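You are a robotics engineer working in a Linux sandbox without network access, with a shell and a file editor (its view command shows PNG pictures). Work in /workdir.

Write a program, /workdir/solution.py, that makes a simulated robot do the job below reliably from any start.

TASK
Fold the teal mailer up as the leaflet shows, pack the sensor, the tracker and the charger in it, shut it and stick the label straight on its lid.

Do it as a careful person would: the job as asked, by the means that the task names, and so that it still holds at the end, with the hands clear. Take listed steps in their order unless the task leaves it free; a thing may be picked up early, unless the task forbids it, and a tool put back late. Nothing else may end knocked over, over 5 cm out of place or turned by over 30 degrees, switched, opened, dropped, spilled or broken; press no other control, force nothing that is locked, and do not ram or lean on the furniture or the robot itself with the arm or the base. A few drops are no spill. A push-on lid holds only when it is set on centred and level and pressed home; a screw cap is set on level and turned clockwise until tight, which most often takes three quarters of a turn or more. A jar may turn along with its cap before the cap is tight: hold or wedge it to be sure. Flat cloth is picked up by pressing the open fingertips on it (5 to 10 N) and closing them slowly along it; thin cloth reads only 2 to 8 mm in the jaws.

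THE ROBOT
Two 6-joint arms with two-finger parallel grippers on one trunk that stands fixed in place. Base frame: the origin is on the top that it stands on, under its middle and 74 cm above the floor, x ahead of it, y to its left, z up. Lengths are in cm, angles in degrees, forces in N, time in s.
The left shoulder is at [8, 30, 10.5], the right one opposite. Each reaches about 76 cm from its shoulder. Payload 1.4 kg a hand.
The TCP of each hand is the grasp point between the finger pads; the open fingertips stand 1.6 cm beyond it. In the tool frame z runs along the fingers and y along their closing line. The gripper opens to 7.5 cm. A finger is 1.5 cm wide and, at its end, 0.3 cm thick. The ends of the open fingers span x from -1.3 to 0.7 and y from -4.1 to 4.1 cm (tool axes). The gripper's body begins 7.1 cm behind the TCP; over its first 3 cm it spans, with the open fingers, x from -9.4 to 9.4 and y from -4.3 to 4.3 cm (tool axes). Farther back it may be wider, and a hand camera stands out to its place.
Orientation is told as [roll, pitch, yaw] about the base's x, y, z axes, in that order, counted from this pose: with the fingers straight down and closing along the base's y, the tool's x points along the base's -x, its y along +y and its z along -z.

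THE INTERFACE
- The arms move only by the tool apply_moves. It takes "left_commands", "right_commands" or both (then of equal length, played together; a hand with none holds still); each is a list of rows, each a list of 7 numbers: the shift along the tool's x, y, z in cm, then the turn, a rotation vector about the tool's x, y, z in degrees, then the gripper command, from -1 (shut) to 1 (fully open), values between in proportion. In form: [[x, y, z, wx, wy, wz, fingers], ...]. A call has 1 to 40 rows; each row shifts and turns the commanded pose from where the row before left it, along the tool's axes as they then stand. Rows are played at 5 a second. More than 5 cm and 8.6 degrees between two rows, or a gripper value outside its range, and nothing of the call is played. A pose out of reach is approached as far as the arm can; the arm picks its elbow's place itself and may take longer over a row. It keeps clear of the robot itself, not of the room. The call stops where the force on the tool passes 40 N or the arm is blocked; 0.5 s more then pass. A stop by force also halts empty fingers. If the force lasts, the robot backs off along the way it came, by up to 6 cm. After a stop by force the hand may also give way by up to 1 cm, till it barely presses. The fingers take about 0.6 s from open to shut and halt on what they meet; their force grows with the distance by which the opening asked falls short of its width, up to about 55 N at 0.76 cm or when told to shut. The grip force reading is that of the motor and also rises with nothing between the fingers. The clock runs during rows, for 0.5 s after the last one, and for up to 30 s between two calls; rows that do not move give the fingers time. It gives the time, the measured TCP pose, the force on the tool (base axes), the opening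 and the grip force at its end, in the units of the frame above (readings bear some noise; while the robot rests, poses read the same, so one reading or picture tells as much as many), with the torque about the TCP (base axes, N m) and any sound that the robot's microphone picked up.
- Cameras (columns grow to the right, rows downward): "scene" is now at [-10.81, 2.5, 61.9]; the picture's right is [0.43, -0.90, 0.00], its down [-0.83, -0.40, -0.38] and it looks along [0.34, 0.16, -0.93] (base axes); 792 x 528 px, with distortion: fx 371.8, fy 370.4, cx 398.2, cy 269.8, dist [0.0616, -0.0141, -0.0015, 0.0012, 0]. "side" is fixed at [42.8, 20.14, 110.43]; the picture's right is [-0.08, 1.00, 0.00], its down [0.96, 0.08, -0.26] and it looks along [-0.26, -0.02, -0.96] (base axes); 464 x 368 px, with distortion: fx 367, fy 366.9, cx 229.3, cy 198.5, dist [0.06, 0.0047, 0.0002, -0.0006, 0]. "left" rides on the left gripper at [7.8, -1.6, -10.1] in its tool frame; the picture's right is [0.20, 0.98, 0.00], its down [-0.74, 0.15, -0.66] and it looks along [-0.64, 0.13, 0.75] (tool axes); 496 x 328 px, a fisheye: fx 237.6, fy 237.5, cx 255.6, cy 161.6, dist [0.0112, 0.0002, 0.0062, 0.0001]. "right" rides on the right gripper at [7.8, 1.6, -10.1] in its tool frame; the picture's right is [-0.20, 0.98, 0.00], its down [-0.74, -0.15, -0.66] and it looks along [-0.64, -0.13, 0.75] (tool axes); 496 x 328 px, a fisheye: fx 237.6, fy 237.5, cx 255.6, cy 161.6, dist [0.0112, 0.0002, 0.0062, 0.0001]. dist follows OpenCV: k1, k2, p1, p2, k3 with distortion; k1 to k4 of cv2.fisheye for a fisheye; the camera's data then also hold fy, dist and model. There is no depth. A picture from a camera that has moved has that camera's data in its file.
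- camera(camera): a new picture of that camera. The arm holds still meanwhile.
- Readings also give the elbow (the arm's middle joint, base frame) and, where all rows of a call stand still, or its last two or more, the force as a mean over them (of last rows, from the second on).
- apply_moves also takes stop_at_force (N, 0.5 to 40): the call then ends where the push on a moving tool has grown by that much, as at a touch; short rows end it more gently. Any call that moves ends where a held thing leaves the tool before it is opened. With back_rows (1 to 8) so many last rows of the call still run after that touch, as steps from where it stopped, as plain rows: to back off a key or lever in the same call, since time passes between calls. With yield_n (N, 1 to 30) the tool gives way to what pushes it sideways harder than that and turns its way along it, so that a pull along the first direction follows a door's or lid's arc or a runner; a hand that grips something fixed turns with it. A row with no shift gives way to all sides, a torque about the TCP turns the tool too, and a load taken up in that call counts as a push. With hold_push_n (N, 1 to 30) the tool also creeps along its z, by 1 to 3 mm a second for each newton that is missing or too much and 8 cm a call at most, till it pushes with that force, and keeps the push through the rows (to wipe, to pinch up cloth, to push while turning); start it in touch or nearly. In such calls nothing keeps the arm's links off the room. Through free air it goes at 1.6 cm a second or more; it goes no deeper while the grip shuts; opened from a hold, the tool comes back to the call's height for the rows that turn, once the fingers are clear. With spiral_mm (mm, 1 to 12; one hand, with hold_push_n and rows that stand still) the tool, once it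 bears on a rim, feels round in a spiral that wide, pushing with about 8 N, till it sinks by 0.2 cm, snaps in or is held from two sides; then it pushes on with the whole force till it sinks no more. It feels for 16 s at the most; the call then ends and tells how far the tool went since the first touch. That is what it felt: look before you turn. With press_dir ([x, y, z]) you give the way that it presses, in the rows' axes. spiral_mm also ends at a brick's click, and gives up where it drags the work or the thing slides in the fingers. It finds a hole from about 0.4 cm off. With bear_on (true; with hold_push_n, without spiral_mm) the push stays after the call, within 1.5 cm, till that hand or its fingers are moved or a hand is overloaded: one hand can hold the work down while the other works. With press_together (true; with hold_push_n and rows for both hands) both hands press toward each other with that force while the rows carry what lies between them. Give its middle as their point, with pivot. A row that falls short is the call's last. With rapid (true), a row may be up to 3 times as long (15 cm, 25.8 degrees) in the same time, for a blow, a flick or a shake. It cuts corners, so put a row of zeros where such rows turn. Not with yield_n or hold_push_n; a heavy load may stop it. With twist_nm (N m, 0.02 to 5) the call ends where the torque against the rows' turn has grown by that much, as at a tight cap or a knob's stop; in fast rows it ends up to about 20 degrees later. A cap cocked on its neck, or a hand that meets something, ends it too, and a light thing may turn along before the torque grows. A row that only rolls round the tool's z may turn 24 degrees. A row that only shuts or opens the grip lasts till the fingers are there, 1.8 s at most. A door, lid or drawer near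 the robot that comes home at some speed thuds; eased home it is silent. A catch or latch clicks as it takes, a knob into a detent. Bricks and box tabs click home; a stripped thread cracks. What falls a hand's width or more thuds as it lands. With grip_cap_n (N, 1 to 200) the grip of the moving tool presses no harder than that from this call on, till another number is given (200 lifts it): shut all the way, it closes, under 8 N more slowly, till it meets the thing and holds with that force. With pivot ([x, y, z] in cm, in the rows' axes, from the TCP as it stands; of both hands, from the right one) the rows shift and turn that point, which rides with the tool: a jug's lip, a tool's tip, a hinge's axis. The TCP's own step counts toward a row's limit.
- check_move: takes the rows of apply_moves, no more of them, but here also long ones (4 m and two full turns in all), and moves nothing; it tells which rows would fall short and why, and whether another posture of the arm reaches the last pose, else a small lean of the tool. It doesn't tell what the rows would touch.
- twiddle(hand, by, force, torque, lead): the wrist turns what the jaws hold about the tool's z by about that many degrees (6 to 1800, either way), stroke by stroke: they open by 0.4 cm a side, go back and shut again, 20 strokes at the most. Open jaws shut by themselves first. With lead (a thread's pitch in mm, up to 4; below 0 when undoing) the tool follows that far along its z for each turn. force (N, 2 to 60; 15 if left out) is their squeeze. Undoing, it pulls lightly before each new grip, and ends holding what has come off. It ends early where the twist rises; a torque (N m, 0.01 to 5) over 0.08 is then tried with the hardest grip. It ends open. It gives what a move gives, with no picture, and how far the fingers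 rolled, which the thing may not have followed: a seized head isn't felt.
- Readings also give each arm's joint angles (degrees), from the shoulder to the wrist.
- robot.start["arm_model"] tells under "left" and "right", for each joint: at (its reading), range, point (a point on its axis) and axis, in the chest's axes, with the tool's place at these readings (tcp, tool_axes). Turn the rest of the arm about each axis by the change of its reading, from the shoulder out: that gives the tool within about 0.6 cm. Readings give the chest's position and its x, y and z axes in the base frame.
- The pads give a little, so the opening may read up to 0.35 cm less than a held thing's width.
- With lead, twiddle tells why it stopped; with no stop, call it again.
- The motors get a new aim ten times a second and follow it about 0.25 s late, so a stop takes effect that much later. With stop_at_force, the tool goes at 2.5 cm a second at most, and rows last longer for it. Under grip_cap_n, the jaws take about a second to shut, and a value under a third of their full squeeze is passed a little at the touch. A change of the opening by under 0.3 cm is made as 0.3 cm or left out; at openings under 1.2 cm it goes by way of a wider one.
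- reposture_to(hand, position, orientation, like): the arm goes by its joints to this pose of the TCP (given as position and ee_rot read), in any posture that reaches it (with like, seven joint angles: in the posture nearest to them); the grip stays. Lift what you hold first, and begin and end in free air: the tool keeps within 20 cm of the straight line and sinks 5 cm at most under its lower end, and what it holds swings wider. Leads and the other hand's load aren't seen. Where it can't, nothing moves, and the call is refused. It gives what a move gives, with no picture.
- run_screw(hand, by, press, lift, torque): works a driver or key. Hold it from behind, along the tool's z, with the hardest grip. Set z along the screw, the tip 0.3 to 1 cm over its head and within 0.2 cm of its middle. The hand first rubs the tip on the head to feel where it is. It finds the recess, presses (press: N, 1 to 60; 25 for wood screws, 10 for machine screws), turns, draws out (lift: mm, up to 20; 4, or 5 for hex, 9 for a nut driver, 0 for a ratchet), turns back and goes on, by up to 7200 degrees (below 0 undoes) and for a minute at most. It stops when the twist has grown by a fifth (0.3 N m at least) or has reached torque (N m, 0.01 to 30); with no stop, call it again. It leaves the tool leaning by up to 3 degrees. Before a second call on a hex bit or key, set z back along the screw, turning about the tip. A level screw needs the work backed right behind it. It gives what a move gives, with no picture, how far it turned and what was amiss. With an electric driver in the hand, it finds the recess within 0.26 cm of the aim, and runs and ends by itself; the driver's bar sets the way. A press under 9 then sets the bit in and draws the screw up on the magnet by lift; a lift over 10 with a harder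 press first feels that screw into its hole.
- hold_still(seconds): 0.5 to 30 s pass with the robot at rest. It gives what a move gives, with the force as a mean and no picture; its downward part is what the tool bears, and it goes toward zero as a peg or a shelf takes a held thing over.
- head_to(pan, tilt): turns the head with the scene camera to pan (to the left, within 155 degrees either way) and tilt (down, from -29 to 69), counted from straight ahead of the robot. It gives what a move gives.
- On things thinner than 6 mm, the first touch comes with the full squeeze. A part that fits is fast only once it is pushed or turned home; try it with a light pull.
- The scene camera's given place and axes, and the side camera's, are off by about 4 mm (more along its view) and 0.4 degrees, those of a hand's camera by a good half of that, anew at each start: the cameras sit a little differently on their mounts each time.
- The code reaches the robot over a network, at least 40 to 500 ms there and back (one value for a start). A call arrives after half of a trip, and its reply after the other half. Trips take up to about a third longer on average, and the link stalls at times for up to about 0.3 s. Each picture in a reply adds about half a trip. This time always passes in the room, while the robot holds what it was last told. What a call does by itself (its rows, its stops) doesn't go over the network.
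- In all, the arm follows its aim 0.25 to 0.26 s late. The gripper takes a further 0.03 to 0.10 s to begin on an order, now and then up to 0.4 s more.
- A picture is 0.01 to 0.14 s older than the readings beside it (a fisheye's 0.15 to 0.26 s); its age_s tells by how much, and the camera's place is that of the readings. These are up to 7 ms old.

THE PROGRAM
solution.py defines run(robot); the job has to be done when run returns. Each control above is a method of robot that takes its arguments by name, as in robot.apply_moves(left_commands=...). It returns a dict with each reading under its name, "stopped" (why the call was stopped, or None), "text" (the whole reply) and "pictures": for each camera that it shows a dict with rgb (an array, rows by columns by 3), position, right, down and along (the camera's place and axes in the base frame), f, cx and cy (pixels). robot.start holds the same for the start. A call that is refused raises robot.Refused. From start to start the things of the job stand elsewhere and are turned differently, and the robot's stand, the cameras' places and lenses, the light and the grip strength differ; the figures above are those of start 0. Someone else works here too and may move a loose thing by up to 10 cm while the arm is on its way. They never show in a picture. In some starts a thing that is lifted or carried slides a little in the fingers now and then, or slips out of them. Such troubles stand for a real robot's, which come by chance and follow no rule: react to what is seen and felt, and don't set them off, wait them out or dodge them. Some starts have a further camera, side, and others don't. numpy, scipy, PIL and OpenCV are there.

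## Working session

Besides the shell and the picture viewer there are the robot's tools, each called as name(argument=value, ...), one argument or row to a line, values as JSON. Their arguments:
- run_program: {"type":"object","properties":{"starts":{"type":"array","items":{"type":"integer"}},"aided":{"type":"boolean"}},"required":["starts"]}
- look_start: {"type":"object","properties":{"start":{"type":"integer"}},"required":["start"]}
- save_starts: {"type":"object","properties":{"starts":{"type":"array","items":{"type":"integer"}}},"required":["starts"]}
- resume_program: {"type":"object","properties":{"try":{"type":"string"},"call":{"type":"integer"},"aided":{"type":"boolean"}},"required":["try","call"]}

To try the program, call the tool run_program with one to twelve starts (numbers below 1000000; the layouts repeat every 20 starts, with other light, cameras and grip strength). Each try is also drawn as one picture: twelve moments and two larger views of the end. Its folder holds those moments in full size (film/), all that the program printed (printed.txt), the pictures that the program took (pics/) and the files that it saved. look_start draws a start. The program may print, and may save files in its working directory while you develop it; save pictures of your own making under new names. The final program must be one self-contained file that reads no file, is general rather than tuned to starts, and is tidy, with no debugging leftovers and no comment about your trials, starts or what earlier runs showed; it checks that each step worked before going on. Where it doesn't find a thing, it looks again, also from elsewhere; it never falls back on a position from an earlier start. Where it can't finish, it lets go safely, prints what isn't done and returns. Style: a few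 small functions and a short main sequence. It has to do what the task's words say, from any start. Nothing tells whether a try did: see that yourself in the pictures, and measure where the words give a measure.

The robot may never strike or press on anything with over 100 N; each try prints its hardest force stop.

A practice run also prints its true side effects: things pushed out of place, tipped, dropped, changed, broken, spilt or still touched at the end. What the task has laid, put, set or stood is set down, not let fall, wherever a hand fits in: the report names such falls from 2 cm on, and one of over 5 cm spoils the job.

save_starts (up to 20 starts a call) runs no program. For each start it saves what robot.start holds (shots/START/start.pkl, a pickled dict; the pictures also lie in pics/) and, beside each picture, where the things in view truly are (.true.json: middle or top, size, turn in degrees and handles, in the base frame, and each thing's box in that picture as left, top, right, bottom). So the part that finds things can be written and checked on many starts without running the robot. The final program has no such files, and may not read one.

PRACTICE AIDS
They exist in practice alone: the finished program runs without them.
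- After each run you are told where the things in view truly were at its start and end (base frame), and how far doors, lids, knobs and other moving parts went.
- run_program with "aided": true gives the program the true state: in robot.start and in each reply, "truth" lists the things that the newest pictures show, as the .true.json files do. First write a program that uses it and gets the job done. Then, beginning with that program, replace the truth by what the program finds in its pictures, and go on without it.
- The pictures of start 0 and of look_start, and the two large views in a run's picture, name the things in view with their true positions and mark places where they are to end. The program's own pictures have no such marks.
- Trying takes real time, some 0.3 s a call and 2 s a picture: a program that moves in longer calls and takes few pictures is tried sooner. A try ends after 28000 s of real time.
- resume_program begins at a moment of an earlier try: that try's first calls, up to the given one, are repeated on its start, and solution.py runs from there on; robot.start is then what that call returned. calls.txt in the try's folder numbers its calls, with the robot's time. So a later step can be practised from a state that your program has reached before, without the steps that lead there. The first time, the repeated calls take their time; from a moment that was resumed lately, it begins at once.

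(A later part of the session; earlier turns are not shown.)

```bash
cd /workdir; ls; ls dev; cat dev/build.sh; wc -l dev/*.py
```

```text
dev
pics
runs
shots
solution.py
start0
view
allv.pkl
build.sh
calib.pkl
core.py
dbg.py
exp.py
flat.py
fold.py
geo.py
harness.py
kin.py
lib0.py
lid.py
mj.py
mock.py
montage.py
mt.py
off.py
pack.py
pr.sh
see.py
steps.py
sysid.py
t1.py
t10.py
t11.py
t12.py
t13.py
t14.py
t15.py
t16.py
t17.py
t2.py
t3.py
t4.py
t5.py
t6.py
t7.py
t8.py
t9.py
tc.py
te.py
tm.py
tv.py
#!/bin/bash
cd /workdir/dev; cat core.py see.py fold.py $(ls find.py 2>/dev/null) steps.py lid.py $(ls pack.py 2>/dev/null) harness.py exp.py | grep -v '^from \(core\|see\|fold\|steps\|lid\|find\|pack\) ' > ../solution.py; python3 -c "import sys; sys.path.insert(0,'..'); import solution"
   276 dev/core.py
    22 dev/dbg.py
    34 dev/exp.py
    40 dev/flat.py
    27 dev/fold.py
    42 dev/geo.py
   107 dev/harness.py
    35 dev/kin.py
    73 dev/lib0.py
    76 dev/lid.py
    22 dev/mj.py
   167 dev/mock.py
    17 dev/montage.py
    15 dev/mt.py
    15 dev/off.py
    75 dev/pack.py
   153 dev/see.py
   274 dev/steps.py
    19 dev/sysid.py
    20 dev/t1.py
    13 dev/t10.py
    23 dev/t11.py
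    31 dev/t12.py
     8 dev/t13.py
    30 dev/t14.py
    20 dev/t15.py
     8 dev/t16.py
     8 dev/t17.py
    16 dev/t2.py
    24 dev/t3.py
    20 dev/t4.py
    14 dev/t5.py
     7 dev/t6.py
    12 dev/t7.py
     6 dev/t8.py
    20 dev/t9.py
    23 dev/tc.py
     9 dev/te.py
    30 dev/tm.py
    19 dev/tv.py
  1850 total
```

```bash
cd /workdir; cat dev/core.py dev/fold.py
```

```text
import re

import cv2
import numpy as np
from scipy.ndimage import map_coordinates
from scipy.optimize import least_squares
from scipy.spatial.transform import Rotation

X, Y, Z = np.eye(3)
DOWN = np.diag([-1.0, 1.0, -1.0])
TIP = np.array([-0.15, 0.0, 1.6])
JOINTS = [0, 1, 3, 4, 5, 6]
STIFFNESS = np.array([80.0, 80.0, 80.0, 10.0, 10.0, 10.0])
FRICTION = np.radians([0.45, 0.85, 0.95, 0.8, 0.85, 0.8])
SAG = np.radians([0, 0.003, 0.008, 0.04, 0.075, 0.02])
OPEN = 7.5
HULL = np.array([(x, y * s, z) for s in (-1, 1) for x, y, z in
                 [(9.4, 2.9, -11.3), (9.4, 2.9, -14.1), (6.5, 2.9, -11.3), (-9.4, 4.3, -7.2), (0.8, 4.3, -7.2),
                  (-9.4, 4.3, -9.2), (-7.7, 3.3, -19.0), (-1.1, 3.3, -19.0)]])


class Stuck(Exception):
    """A step could not be done."""


def unit(v):
    v = np.asarray(v, float)
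    return v / np.linalg.norm(v)


def spin(w):
    return cv2.Rodrigues(np.asarray(w, float))[0]


def turn(axis, degrees):
    return spin(unit(axis) * np.radians(degrees))


def turn_of(R):
    return cv2.Rodrigues(R)[0].ravel()


def hand(yaw, tilt=0.0, roll=0.0):
    """Tool axes: heading, fingers tilted toward the heading, then leaned to its left."""
    return turn(Z, yaw) @ turn(X, roll) @ turn(Y, -tilt) @ DOWN


def pointing(along, camera):
    """Tool axes with the fingers along one direction and the camera's side toward another."""
    z = unit(along)
    y = unit(np.cross(z, camera))
    return np.c_[np.cross(y, z), y, z]


class Aim:
    """Where the fingertips should be, with the opening and the force they should exert."""

    def __init__(self, p, R, gap=0.0, force=(0, 0, 0)):
        self.p, self.R, self.gap, self.force = np.asarray(p, float), R, gap, np.asarray(force, float)

    def but(self, by=(0, 0, 0), **changes):
        fields = {"p": self.p + by, "R": self.R, "gap": self.gap, "force": self.force}
        return Aim(**{**fields, **changes})

    def toward(self, other, t):
        R = spin(turn_of(other.R @ self.R.T) * t) @ self.R
        return Aim(self.p + (other.p - self.p) * t, R, self.gap + (other.gap - self.gap) * t,
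                   self.force + (other.force - self.force) * t)


class Arm:
    """Kinematics of one arm, with the joint zero errors and the friction of its soft joints."""

    def __init__(self, start, name):
        model, chest = start["arm_model"][name], np.array([0.0, 0.0, 10.5])
        self.name = name
        self.home = np.radians(model["at"])[JOINTS]
        self.limits = np.radians(model["range"])[JOINTS]
        self.points = np.array(model["point"])[JOINTS] + chest
        self.axes = np.array([unit(model["axis"][j]) for j in JOINTS])
        self.tool = Rotation.from_matrix(np.array(model["tool_axes"]).T).as_matrix()
        self.tip = np.array(model["tcp"]) + chest + self.tool @ TIP
        self.zero, self.mount, self.base = np.zeros(6), np.zeros(6), np.zeros(3)
        self.trim = np.zeros(6)
        self.way = np.zeros(6)
        self.read(start)
        self.resync()

    def forward(self, q):
        R, t, points, axes = np.eye(3), np.zeros(3), [], []
        for point, axis, angle in zip(self.points, self.axes, q - self.home):
            points.append(R @ point + t)
            axes.append(R @ axis)
            step = spin(axis * angle)
            t, R = t + R @ (point - step @ point), R @ step
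        p, axes = R @ self.tip + t, np.array(axes)
        return p, R @ self.tool, np.vstack([np.cross(axes, p - np.array(points)).T, 15 * axes.T])

    def inverse(self, p, R, q, margin=0.0):
        low, high = (self.limits + self.zero[:, None] + np.radians([margin, -margin])).T
        for _ in range(60):
            at, axes, jacobian = self.forward(q)
            error = np.r_[p - at, 15 * turn_of(R @ axes.T)]
            if np.linalg.norm(error) < 0.005:
                break
            weight = np.array([1, 1, 1, 0.3, 0.3, 0.3])
            free = np.ones(6)
            for _ in range(2):
                J = jacobian * weight[:, None] * free
                step = J.T @ np.linalg.solve(J @ J.T + 0.05 * np.eye(6), error * weight)
                free = free * ~(((q <= low) & (step < 0)) | ((q >= high) & (step > 0)))
            if np.abs(step).max() < 1e-4:
                break
            q = np.clip(q + step * min(1, 0.3 / np.abs(step).max()), low, high)
        return q, np.linalg.norm(error)

    def read(self, reply):
        self.q = np.radians(reply[self.name + "_joint angles"])[JOINTS]
        R = Rotation.from_euler("xyz", reply[self.name + "_ee_rot"], degrees=True).as_matrix() @ DOWN
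        self.told = (np.array(reply[self.name + "_position"]) + R @ TIP, R)
        self.gap = reply[self.name + "_gripper_width"]
        self.force = np.array(reply[self.name + "_ft_force"])

    def sag(self, q):
        """How far the weight of the hand bends each joint beyond what its motor reads."""
        _, R, jacobian = self.forward(q)
        return -SAG * (jacobian[2] + np.cross(-11 * R[:, 2], Z) @ jacobian[3:] / 15)

    def bent(self):
        return self.q + self.zero + self.sag(self.q)

    def pose(self):
        p, R, _ = self.forward(self.bent())
        return p + self.base, R

    def solve(self, aim, margin=1.5):
        return self.inverse(aim.p - self.base, aim.R, self.goal, margin)

    def posture(self, aim, margin=3.0):
        """Joint angles for an aim, wherever the arm is now, and by how much they miss it."""
        seed = self.home.copy()
        seed[0] = self.axes[0, 2] * np.arctan2(*(aim.p - 12 * aim.R[:, 2] - self.points[0])[1::-1])
        seed[5] -= self.axes[5] @ self.tool[:, 2] * turn_of(aim.R.T @ self.forward(seed)[1])[2]
        return self.inverse(aim.p - self.base, aim.R, seed, margin)

    def reaches(self, aims):
        """Whether the hand gets to each aim, clear of the table, the mast and its own shoulder."""
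        for aim in aims:
            hull = aim.p + HULL @ aim.R.T
            mast, shoulder = (np.linalg.norm((hull - post)[:, :2], axis=1).min() for post in (0, self.points[0]))
            if hull[:, 2].min() < 0.7 or mast < 6 or shoulder < 9 or self.posture(aim)[1] > 0.1:
                return False
        return True

    def resync(self):
        self.sent, self.goal = self.told, self.bent()
        self.aim = Aim(*self.pose(), gap=self.aim.gap if hasattr(self, "aim") else OPEN)

    def command(self, aim):
        """The pose to send so that the hand comes to lie at the aim and exerts its force."""
        goal, self.miss = self.solve(aim)
        self.worst = max(getattr(self, 'worst', 0), self.miss)
        self.way = np.clip(self.way + (goal - self.goal) / np.radians(0.15), -1, 1)
        self.goal, self.aim = goal, aim
        load = self.forward(goal)[2][:3].T @ aim.force / 100 / STIFFNESS
        q = goal - self.zero - self.sag(goal) + self.way * FRICTION + self.trim + load
        return self.forward(np.clip(q, *(self.limits + np.radians([0.3, -0.3])).T))[:2]

    def rows(self, pose, count):
        (p0, R0), (p1, R1) = self.sent, pose
        shift, w = (p1 - R1 @ TIP - p0 + R0 @ TIP) / count, turn_of(R0.T @ R1) / count
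        self.sent = pose
        grip = float(np.clip(2 * self.aim.gap / OPEN - 1, -1, 1))
        return [[*map(float, (R0 @ spin(w * k)).T @ shift), *map(float, np.degrees(w)), grip] for k in range(count)]


def steps(a, b, stride, swing):
    return int(np.ceil(max(1e-6, np.linalg.norm(a[0] - b[0]) / stride, np.degrees(np.linalg.norm(turn_of(a[1].T @ b[1]))) / swing)))


class Rig:
    """Both arms and the cameras."""

    clicks = 0

    def __init__(self, robot):
        self.robot = robot
        self.left, self.right = Arm(robot.start, "left"), Arm(robot.start, "right")
        self.reply = robot.start

    def take(self, reply):
        """Note a reply's readings, and tell why the call was cut short, if it was."""
        self.reply = reply
        self.clicks += str(reply.get("heard")).count("click")
        cut = reply["stopped"] or next((f"{name}: {reply[name]}" for name in reply if "out of reach" in name), None)
        for arm in (self.left, self.right):
            arm.read(reply)
            if cut:
                arm.resync()
        return cut

    def play(self, ticks, **options):
        """Send the arms through these aims, a row or more for each; tells how many were begun, and what cut it."""
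        rows, begun = {arm: [] for arm in ticks[0]}, []
        for count, tick in enumerate(ticks, 1):
            poses = {arm: arm.command(aim) for arm, aim in tick.items()}
            split = max(steps(arm.sent, pose, 4.6, 8.5) for arm, pose in poses.items())
            begun += [count] * split
            for arm, pose in poses.items():
                rows[arm] += arm.rows(pose, split)
        for arm in rows:  # DEV
            if arm.worst > 0.3: print('     ? IK', arm.name, round(arm.worst, 1), np.degrees(arm.goal).round())  # DEV
            arm.worst = 0  # DEV
        for first in range(0, len(begun), 40):
            chunk = {arm.name + "_commands": part[first:first + 40] for arm, part in rows.items()}
            cut = self.take(self.robot.apply_moves(**chunk, **options))
            if cut:
                row = re.search(r"row (\d+)", cut)
                return begun[min(first + (int(row[1]) - 1 if row else 0), len(begun) - 1)], cut
        return len(ticks), None

    def move(self, paths, speed=15.0, rest=0, **options):
        """Lead each arm through its list of aims, in step with the other, at speed cm/s."""
        paths = {arm: [arm.aim] + (path if isinstance(path, list) else [path]) for arm, path in paths.items()}
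        pressing = {arm: arm.aim for arm in (self.left, self.right) if arm.aim.force.any()}
        ticks = []
        for k in range(1, max(map(len, paths.values()))):
            legs = {arm: (path[min(k - 1, len(path) - 1)], path[min(k, len(path) - 1)]) for arm, path in paths.items()}
            count = max(steps((a.p, a.R), (b.p, b.R), speed / 5, 7.0) for a, b in legs.values())
            ticks += [{arm: a.toward(b, i / count) for arm, (a, b) in legs.items()} for i in range(1, count + 1)]
        ticks += ticks[-1:] * rest
        for _ in range(8):
            begun, cut = self.play(ticks, **options)
            if cut and "left the tool" not in cut and "out of reach" not in cut:
                break
            if not cut or ("out of reach" in cut and begun == len(ticks) and not pressing):
                return
            ticks = [{**pressing, **tick} for tick in ticks[min(begun, len(ticks) - 1):]]
        raise Stuck(f"the arm was held up ({cut})")

    def travel(self, aims, then=None, **options):
        """Swing the arms by their joints to these aims, and go on through the lists in then."""
        ends = {arm: arm.posture(aim)[0] for arm, aim in aims.items()}
        count = int(max(np.degrees(np.abs(q - arm.goal)).max() for arm, q in ends.items()) / 7) + 1
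        paths = {}
        for arm, q in ends.items():
            poses = [arm.forward(between) for between in np.linspace(arm.goal, q, count + 1)[1:]]
            paths[arm] = [Aim(p + arm.base, R, aims[arm].gap) for p, R, _ in poses] + (then or {}).get(arm, [])
        self.move(paths, **{"speed": 20, **options})

    def guide(self, arm, aims, speed=8.0, drift=(0, 0, 0)):
        """Go through the aims one by one, making up for the lag, but not where the hand presses hard."""
        for aim in aims:
            self.move({arm: aim.but(by=drift)}, speed)
            lag = aim.p - arm.pose()[0]
            if np.linalg.norm(aim.force) > 7:
                lag -= unit(aim.force) * (unit(aim.force) @ lag)
            drift = np.clip(drift + 0.7 * lag, -2.5, 2.5)
        return drift

    def settle(self, arms, tolerance=0.2, tries=3):
        """In free air, trim the commands until the joints stand at their goals."""
        for _ in range(tries):
            off = [arm for arm in arms if np.linalg.norm(arm.forward(arm.bent())[0] - arm.forward(arm.goal)[0]) > tolerance]
            if not off:
                return
            for arm in off:
                error = arm.goal - arm.bent()
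                short = (error * arm.way > 0) | (np.abs(error) < np.radians(0.15))
                arm.trim = np.clip(arm.trim + np.where(short, error, 0.5 * error), -0.02, 0.02)
                arm.way = np.where(short, arm.way, np.sign(error))
            self.move({arm: arm.aim for arm in off}, rest=1)

    def picture(self, name):
        self.shot = self.robot.camera(camera=name)
        return self.shot["pictures"][name]
from core import *


class Frame:
    """The mailer's floor: u to its front, v to the side that is worked on (the left if side is 1), z up."""

    def __init__(self, x, y, yaw, side=1):
        self.x, self.y, self.yaw, self.side = x, y, yaw, side
        self.axes = turn(Z, yaw) * [1, side, 1]

    def on(self, side):
        return Frame(self.x, self.y, self.yaw, side)

    def at(self, p):
        return self.axes @ p + [self.x, self.y, 0]

    def aim(self, p, R, gap=0.0, force=(0, 0, 0), finger=None):
        """An aim told in this frame; with finger, p is the tip of the finger that lies that way."""
        if finger is not None:
            p = p - np.sign(R[:, 1] @ finger) * R[:, 1] * gap / 2
        return Aim(self.at(p), self.axes @ R * [1, self.side, 1], gap, self.axes @ force)


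def way(heading, dip):
    """A direction by its heading and its angle below the level."""
    heading, dip = np.radians([heading, dip])
    return np.array([np.cos(heading) * np.cos(dip), np.sin(heading) * np.cos(dip), -np.sin(dip)])
```

```bash
cd /workdir; cat dev/steps.py
```

```text
from see import *
from fold import *

SURVEY = [(((25, 19, 11), (-85, 25, 0)), ((25, 2, 11), (90, 25, 0))),
          (((35, 17, 7), (-100, 30, -10)), ((34, 0, 8), (105, 35, 20))),
          (((36, 14, 10), (-120, 20, 15)), ((37, -2, 12), (125, 25, 0))),
          (((22, 22, 10), (-75, 5, 0)), ((15, 3, 12), (90, 20, -10)))]
PLOUGH = [(-28, 6, -1.5, 33, 20), (-27, 6, 0, 32, 20), (-25.5, 5.5, 4, 20, 25), (-23, 5, 9, 10, 30), (-21, 5, 11, 8, 30),
          (-18, 4, 12.5, 8, 30), (-16, 4, 12, 8, 30), (-14.5, 4, 9.5, 8, 30), (-12.5, 4, 5.5, 12, 25), (-10.5, 3, 3, 18, 20)]
ROLL = [(4.3, 20.5, 1, 38), (3.5, 19, 4.5, 42), (2, 16.5, 7.5, 52), (1, 13, 9.3, 65), (-0.3, 10, 9.3, 80), (-0.7, 7.5, 8.5, 90, 2),
        (-0.7, 5.8, 7.8, 90, 5), (-0.7, 5, 6.5, 90, 7.5), (-0.7, 5, 4.8, 90, 7.5), (-0.7, 6, 3.8, 90, 5.5), (-0.7, 7.7, 3.8, 90, 3)]


class Base(Rig):
    walled = False

    def aside(self, *arms):
        self.travel({arm: Aim((33, 34 * np.sign(arm.points[0, 1]), 13), hand(0, 10), arm.aim.gap) for arm in arms})

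    def lift(self, *arms, by=8.0, gap=None):
        """Take the force off and go straight up."""
        loose = {arm: arm.aim.but(force=(0, 0, 0), gap=arm.aim.gap if gap is None else gap) for arm in arms}
        self.move({arm: [aim, aim, aim.but(by=by * Z)] for arm, aim in loose.items()})


def first_reached(arm, choices):
    for path in choices:
        if arm.reaches(path):
            return path
    raise Stuck(f"the {arm.name} hand cannot reach its place")


def survey(job):
    job.robot.head_to(pan=0, tilt=69)
    scene, arms, shots = View(job.picture("scene")), (job.left, job.right), []
    for pair in SURVEY:
        job.move({arm: Aim(p, hand(*angles), OPEN) for arm, (p, angles) in zip(arms, pair)}, rest=2)
        shots += [(arm, View(job.picture(arm.name)), arm.q) for arm in arms]
    fit, _ = calibrate(arms, scene, shots, find_flat(scene))
    job.scene_error = fit[3:9]
    print(fit[:9], fit[9:15], fit[24:30])
    for arm in arms:
        arm.resync()
    job.aside(*arms)


def drag(job):
    arm = job.right
    for _ in range(3):
        box = job.look()
        shift = np.array([job.edge - 7 + 0.06 * abs(box.yaw) - box.x, 14 + 0.15 * max(box.yaw, 0) - box.y, 0])
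        if abs(shift[0]) < 1 and abs(shift[1]) < 4:
            return
        shift *= min(1.65, 16 / np.linalg.norm(shift))
        press = Aim(box.at((0, 0, 0.3)) - 0.2 * shift, hand(70, 20), 3)
        job.travel({arm: press.but(by=6 * Z)}, then={arm: [press.but(by=1.5 * Z)]})
        push = -5 * Z + 2.5 * unit(shift)
        job.move({arm: [press, press.but(force=-5 * Z), press.but(force=push), press.but(by=shift, force=push)]}, speed=6, rest=1)
        show(job, arm)
        job.lift(arm)
        job.aside(arm)


def raise_front(job):
    side = 1 if job.look().yaw > 1 else -1
    box, (pusher, holder) = job.box.on(side), (job.left, job.right)[::side]

    def arc(angle, radius, push=0, inward=0, R=hand(-90, 45, -25), off=0.55):
        out, up = way(0, -angle), way(0, -angle - 90)
        return box.aim((5.65, 3, 0.3) + radius * out - off * up, R, force=push * up - inward * out)

    hold, = first_reached(holder, ([box.aim((-6, -1, 0.3), hand(90 + by, 35), OPEN)] for by in (0, 15, 30)))
    job.travel({holder: hold.but(by=7 * Z), pusher: arc(0, 8.8, off=-7)}, then={holder: [hold.but(by=2 * Z)], pusher: [arc(0, 8.8, off=-2)]})
    job.move({holder: [hold, hold.but(force=-20 * Z)], pusher: arc(-10, 8.3)}, speed=8)
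    firm = hand(-90, 32, -32)
    job.move({pusher: [arc(-12, 5.4), arc(0, 5.3, 1, 1), arc(15, 5.3, 3, 1), arc(30, 5.3, 3), arc(45, 5.3, 4)]
              + [arc(a, 5.2, 2 + a / 30) for a in (60, 75, 90, 105)] + [arc(120, 5.2, 6, off=0.4)]}, speed=7)
    job.move({pusher: [arc(a, 5.3, f, -f / 6, firm, 0.3) for a, f in ((130, 8), (138, 13), (145, 16.5))]}, speed=4, rest=1)
    local(job, box, pusher); truth(job)
    job.take(job.robot.hold_still(seconds=job.hold))
    job.move({pusher: [arc(a, 5.3, f, R=firm) for a, f in ((135, 5), (120, 2), (105, 1), (90, 0), (70, 0))]}, speed=8)
    job.lift(pusher, holder)
    job.aside(pusher, holder)
    truth(job)


def shift_box(job, stations):
    """Carry the mailer by a wall through these stations, with a new grip where one runs out."""
    def pinch(box, spot, R, lift):
        return box.aim((*spot, 3.0 + lift), R)

    def progress(arm, v, R):
        aims = [pinch(box, v, R, 5)] + [pinch(station, v, R, lift) for station in stations]
        return next((k for k, aim in enumerate(aims) if not arm.reaches([aim])), len(aims)) - 1

    while stations:
        box, lift = job.look(), 3.0 if len(stations) > 3 else 1.0
        grips = [(arm, (5.65, v), hand(heading, tilt)) for v in (0, 3, -3) for tilt in (10, 0, 20, -10, -20, 30)
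                 for heading in (90, -90) for arm in (job.right, job.left)]
        if job.walled:
            grips = [grip for grip in grips if grip[0] is (job.left if stations[-1].yaw > 0 else job.right)]
        count, (arm, v, R) = max(((progress(*grip), grip) for grip in grips), key=lambda choice: choice[0])
        if count < 1:
            raise Stuck("no hand can carry the mailer on")
        print('grip', arm.name, v, R[:, 2], count, len(stations))
        grip = pinch(box, v, R, 0).but(gap=4)
        job.travel({arm: grip.but(by=6 * Z)})
        job.move({arm: [grip, grip.but(gap=0)]}, speed=10, rest=3)
        carried = [pinch(station, v, R, lift) for station in [box] + stations[:count]]
        job.move({arm: carried + [carried[-1].but(by=-lift * Z)]}, speed=10, rest=1)
        show(job, arm)
        job.lift(arm, by=6, gap=4)
        job.aside(arm)
        stations = stations[count:]


def place_box(job, setback, y, yaw):
    """Bring the mailer to this pose, its middle setback from the table's edge, swinging wide of the mast."""
    for _ in range(3):
        box, goal = job.look(), Frame(job.edge - setback, y, yaw)
        yaw = box.yaw + (yaw - box.yaw + 200) % 360 - 200
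        if abs(box.x - goal.x) < 1 and abs(box.y - y) < 2 and abs(box.yaw - yaw) < 5:
            return
        stations = []
        for t in np.linspace(0, 1, int(abs(box.yaw - yaw) / 18) + 2):
            x, y_now, yaw_now = (1 - t) * np.array([box.x, box.y, box.yaw]) + t * np.array([goal.x, y, yaw])
            stations.append(Frame(x + 4 * np.sin(np.pi * t) * (job.lid_flat), y_now, yaw_now))
        shift_box(job, stations[1:])


def turn_round(job):
    job.lid_flat = True
    place_box(job, 4.5, -2, -100)


def raise_back(job):
    box, pusher, holder = job.look(), job.left, job.right

    def plough(u, v, z, dip, heading, force=(0, 0, 0)):
        return box.aim((u, v, z), pointing(way(heading, dip), -Y), force=force)

    def arc(angle, push, dip, off=0.5):
        out, up = way(180, -angle), way(180, -angle - 90)
        return plough(*((-5.65, 1, 0.15) + 4.8 * out - off * up), dip, 5, push * up)

    hold = box.aim((2.4, -1, 0.3), pointing(way(180, 79), -Y))
    job.travel({holder: hold.but(by=10 * Z), pusher: plough(-33, 6, 5, 33, 20)},
               then={holder: [hold.but(by=2 * Z)], pusher: [plough(-32, 6, -1, 33, 20)]})
    job.move({holder: [hold, hold.but(force=-22 * Z)]}, speed=8); show(job, pusher, holder)
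    job.move({pusher: [plough(*knot) for knot in PLOUGH]}, speed=8); local(job, box, pusher); truth(job)
    drift = job.guide(pusher, [arc(*knot) for knot in [(35, 1, 20), (45, 2, 22), (60, 3, 25), (80, 4, 28), (100, 5, 31), (120, 6, 34), (135, 10, 35, 0.3), (146, 15, 35, 0.3)]])
    for push in (18, 20, 22, 23, 24, 24):
        drift = job.guide(pusher, [arc(155, push, 35, 0.3)], drift=drift); local(job, box, pusher); truth(job)
        u, _, z = box.axes.T @ (pusher.pose()[0] - box.at((-5.65, 0, 0.6)))
        print('angle', np.degrees(np.arctan2(z, -u)))
        if np.degrees(np.arctan2(z, -u)) > 160:
            break
    job.take(job.robot.hold_still(seconds=job.hold)); local(job, box, pusher, holder); truth(job)
    job.move({pusher: [arc(130, 4, 35), arc(105, 1, 35), arc(85, 0, 35), plough(-16, 3, 5, 35, 5), plough(-26, 3, 5, 35, 15)]}, speed=8)
    job.lift(holder)
    job.aside(pusher, holder)
    job.lid_flat = False
    truth(job)


def floor_hold(box):
    return box.aim((-0.5, -4.5, 0.3), pointing(way(90, 68), -Y), 4)


def fold_ear(job, end, side):
    """Swing the ear at the front (end 1) or the back (end -1) well past square."""
    box, (pusher, holder) = job.look().on(side), (job.left, job.right)[::side]

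    def sweep(angle, push=0.0, radius=4.0, off=0.6, z=1.8):
        if end > 0:
            R = hand(-90, 48, np.interp(angle, [15, 160], [-28, 20]))
        else:
            R = pointing(way(np.interp(angle, [-20, 130], [-45, -92]), np.interp(angle, [40, 130], [31, 40])),
                         -X - np.interp(angle, [60, 150], [0, 0.8]) * Z)
        out, face = way(90 + end * angle, 0), way(90 + end * (angle - 90), 0)
        return box.aim((end * 5.65, 9.48, z) + radius * out + off * face, R, force=-push * face)

    hold = floor_hold(box)
    near = sweep(-35, radius=8, off=2.5, z=3)
    job.travel({holder: hold.but(by=10 * Z), pusher: near.but(by=box.axes @ (0, 4, 3))},
               then={holder: [hold.but(by=2 * Z)], pusher: [near]})
    job.move({holder: [hold, hold.but(force=-15 * Z)], pusher: sweep(-40, off=2.5)}, speed=8); local(job, box, pusher, holder); truth(job)
    job.move({pusher: [sweep(-20, 0.5), sweep(15, 1), sweep(50, 1.5)]}, speed=8); local(job, box, pusher); truth(job)
    job.move({pusher: [sweep(80, 1.5), sweep(110, 2), sweep(135, 2), sweep(155 if end < 0 else 162, 2.5)]}, speed=7, rest=5); local(job, box, pusher); truth(job)
    job.move({pusher: [sweep(130), sweep(100, off=2), sweep(100, off=7, z=3)]}, speed=10)
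    job.lift(holder)
    job.aside(pusher, holder)
    truth(job)


def ears(side):
    def step(job):
        place_box(job, 4, 0, -30 * side)
        fold_ear(job, -1, side)
        fold_ear(job, 1, -side)
    return step


def right_back(job, box, worker, holder):
    """Set the back wall upright by the ear that hangs on it."""
    def ear(angle, gap, above=0.0):
        tip = turn(Y, angle - 90)
        return box.aim((-5.65, 9.48, above) + tip @ (2.8, 0, 4.0), turn(Y, angle - 85) @ pointing(-Z, -X), gap)

    hold = floor_hold(box)
    job.travel({holder: hold.but(by=10 * Z), worker: ear(78, 3.5, 8)}, then={holder: [hold.but(by=2 * Z)], worker: [ear(78, 3.5, 4)]})
    job.move({holder: [hold, hold.but(force=-22 * Z)]}, speed=8)
    drift = job.guide(worker, [ear(78, 3.5, 3.5), ear(78, 3.5)])
    job.move({worker: ear(78, 0).but(by=drift)}, rest=3)
    job.move({worker: [ear(86, 0).but(by=drift), ear(93, 0).but(by=drift, force=box.axes @ (0, 0, -3))]}, speed=2, rest=15)
    job.move({worker: worker.aim.but(gap=3)}, rest=3)
    job.lift(worker, by=5); truth(job)


def roll_side(job, side):
    """Lift a side flap from below, lay it over the ears and squeeze its tabs into the floor."""
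    box, (worker, holder) = job.look().on(side), (job.left, job.right)[::side]

    def at(u, v, z, dip, gap=0.0):
        return box.aim((u, v, z), pointing(way(-90, dip), -X), gap, finger=-Y)

    hold = floor_hold(box)
    if side > 0:
        right_back(job, box, worker, holder)
        job.move({worker: [at(2, 20, 10, 70), at(4.8, 27, 6, 50), at(4.8, 26, 1, 42)], holder: hold.but(force=-14 * Z)})
    else:
        job.travel({holder: hold.but(by=10 * Z), worker: at(4.8, 27, 6, 50)}, then={holder: [hold.but(by=2 * Z)], worker: [at(4.8, 26, 1, 42)]})
        job.move({holder: [hold, hold.but(force=-14 * Z)]}, speed=8)
    job.settle([worker])
    job.move({worker: [at(4.8, 25.5, -2.2, 38), at(4.8, 21, -2.2, 38)]}, speed=8)
    drift = job.guide(worker, [at(*knot) for knot in ROLL[:5]], 6)
    for knot in ROLL[5:9] + [(-1, 5.6, 3.3, 90, 6), (-1, 7, 2.2, 90, 3.6)]:
        drift = job.guide(worker, [at(*knot)], 6, drift)
    job.move({holder: hold.but(force=-6 * Z)})
    grip = at(-1, 8.6, 4.6, 90, 1.8).but(by=drift * (1, 0, 1))
    job.clicks, seated = 0, False
    for gap in (0.88, 0.8, 0.94, 0.72, 0.85, 0.8):
        job.move({worker: grip}, speed=4, rest=1); local(job, box, worker)
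        job.move({worker: [grip.but(gap=gap), grip.but(by=-0.5 * Z, gap=gap), grip.but(by=-1.5 * Z, gap=gap, force=-22 * Z)]}, speed=2, rest=2)
        local(job, box, worker); truth(job); print(gap, job.reply[worker.name + '_gripper_force'])
        job.move({worker: grip.but(p=worker.pose()[0], gap=gap)})
        job.move({worker: worker.aim.but(gap=1.8)}, rest=1)
        if seated:
            break
        seated = job.clicks >= 2
    job.lift(worker, gap=3)
    job.lift(holder)
    job.aside(worker, holder)
    truth(job, cameras=('side', 'scene'))


def wing(side):
    def step(job):
        job.walled = True
        place_box(job, 6, 0, -45 * side)
        fold_wing(job, side)
    return step


def across(job):
    place_box(job, 9, 0, -90)


def to_edge(job):
    place_box(job, 2, 0, 0)


def side(side):
    return lambda job: roll_side(job, side)
```

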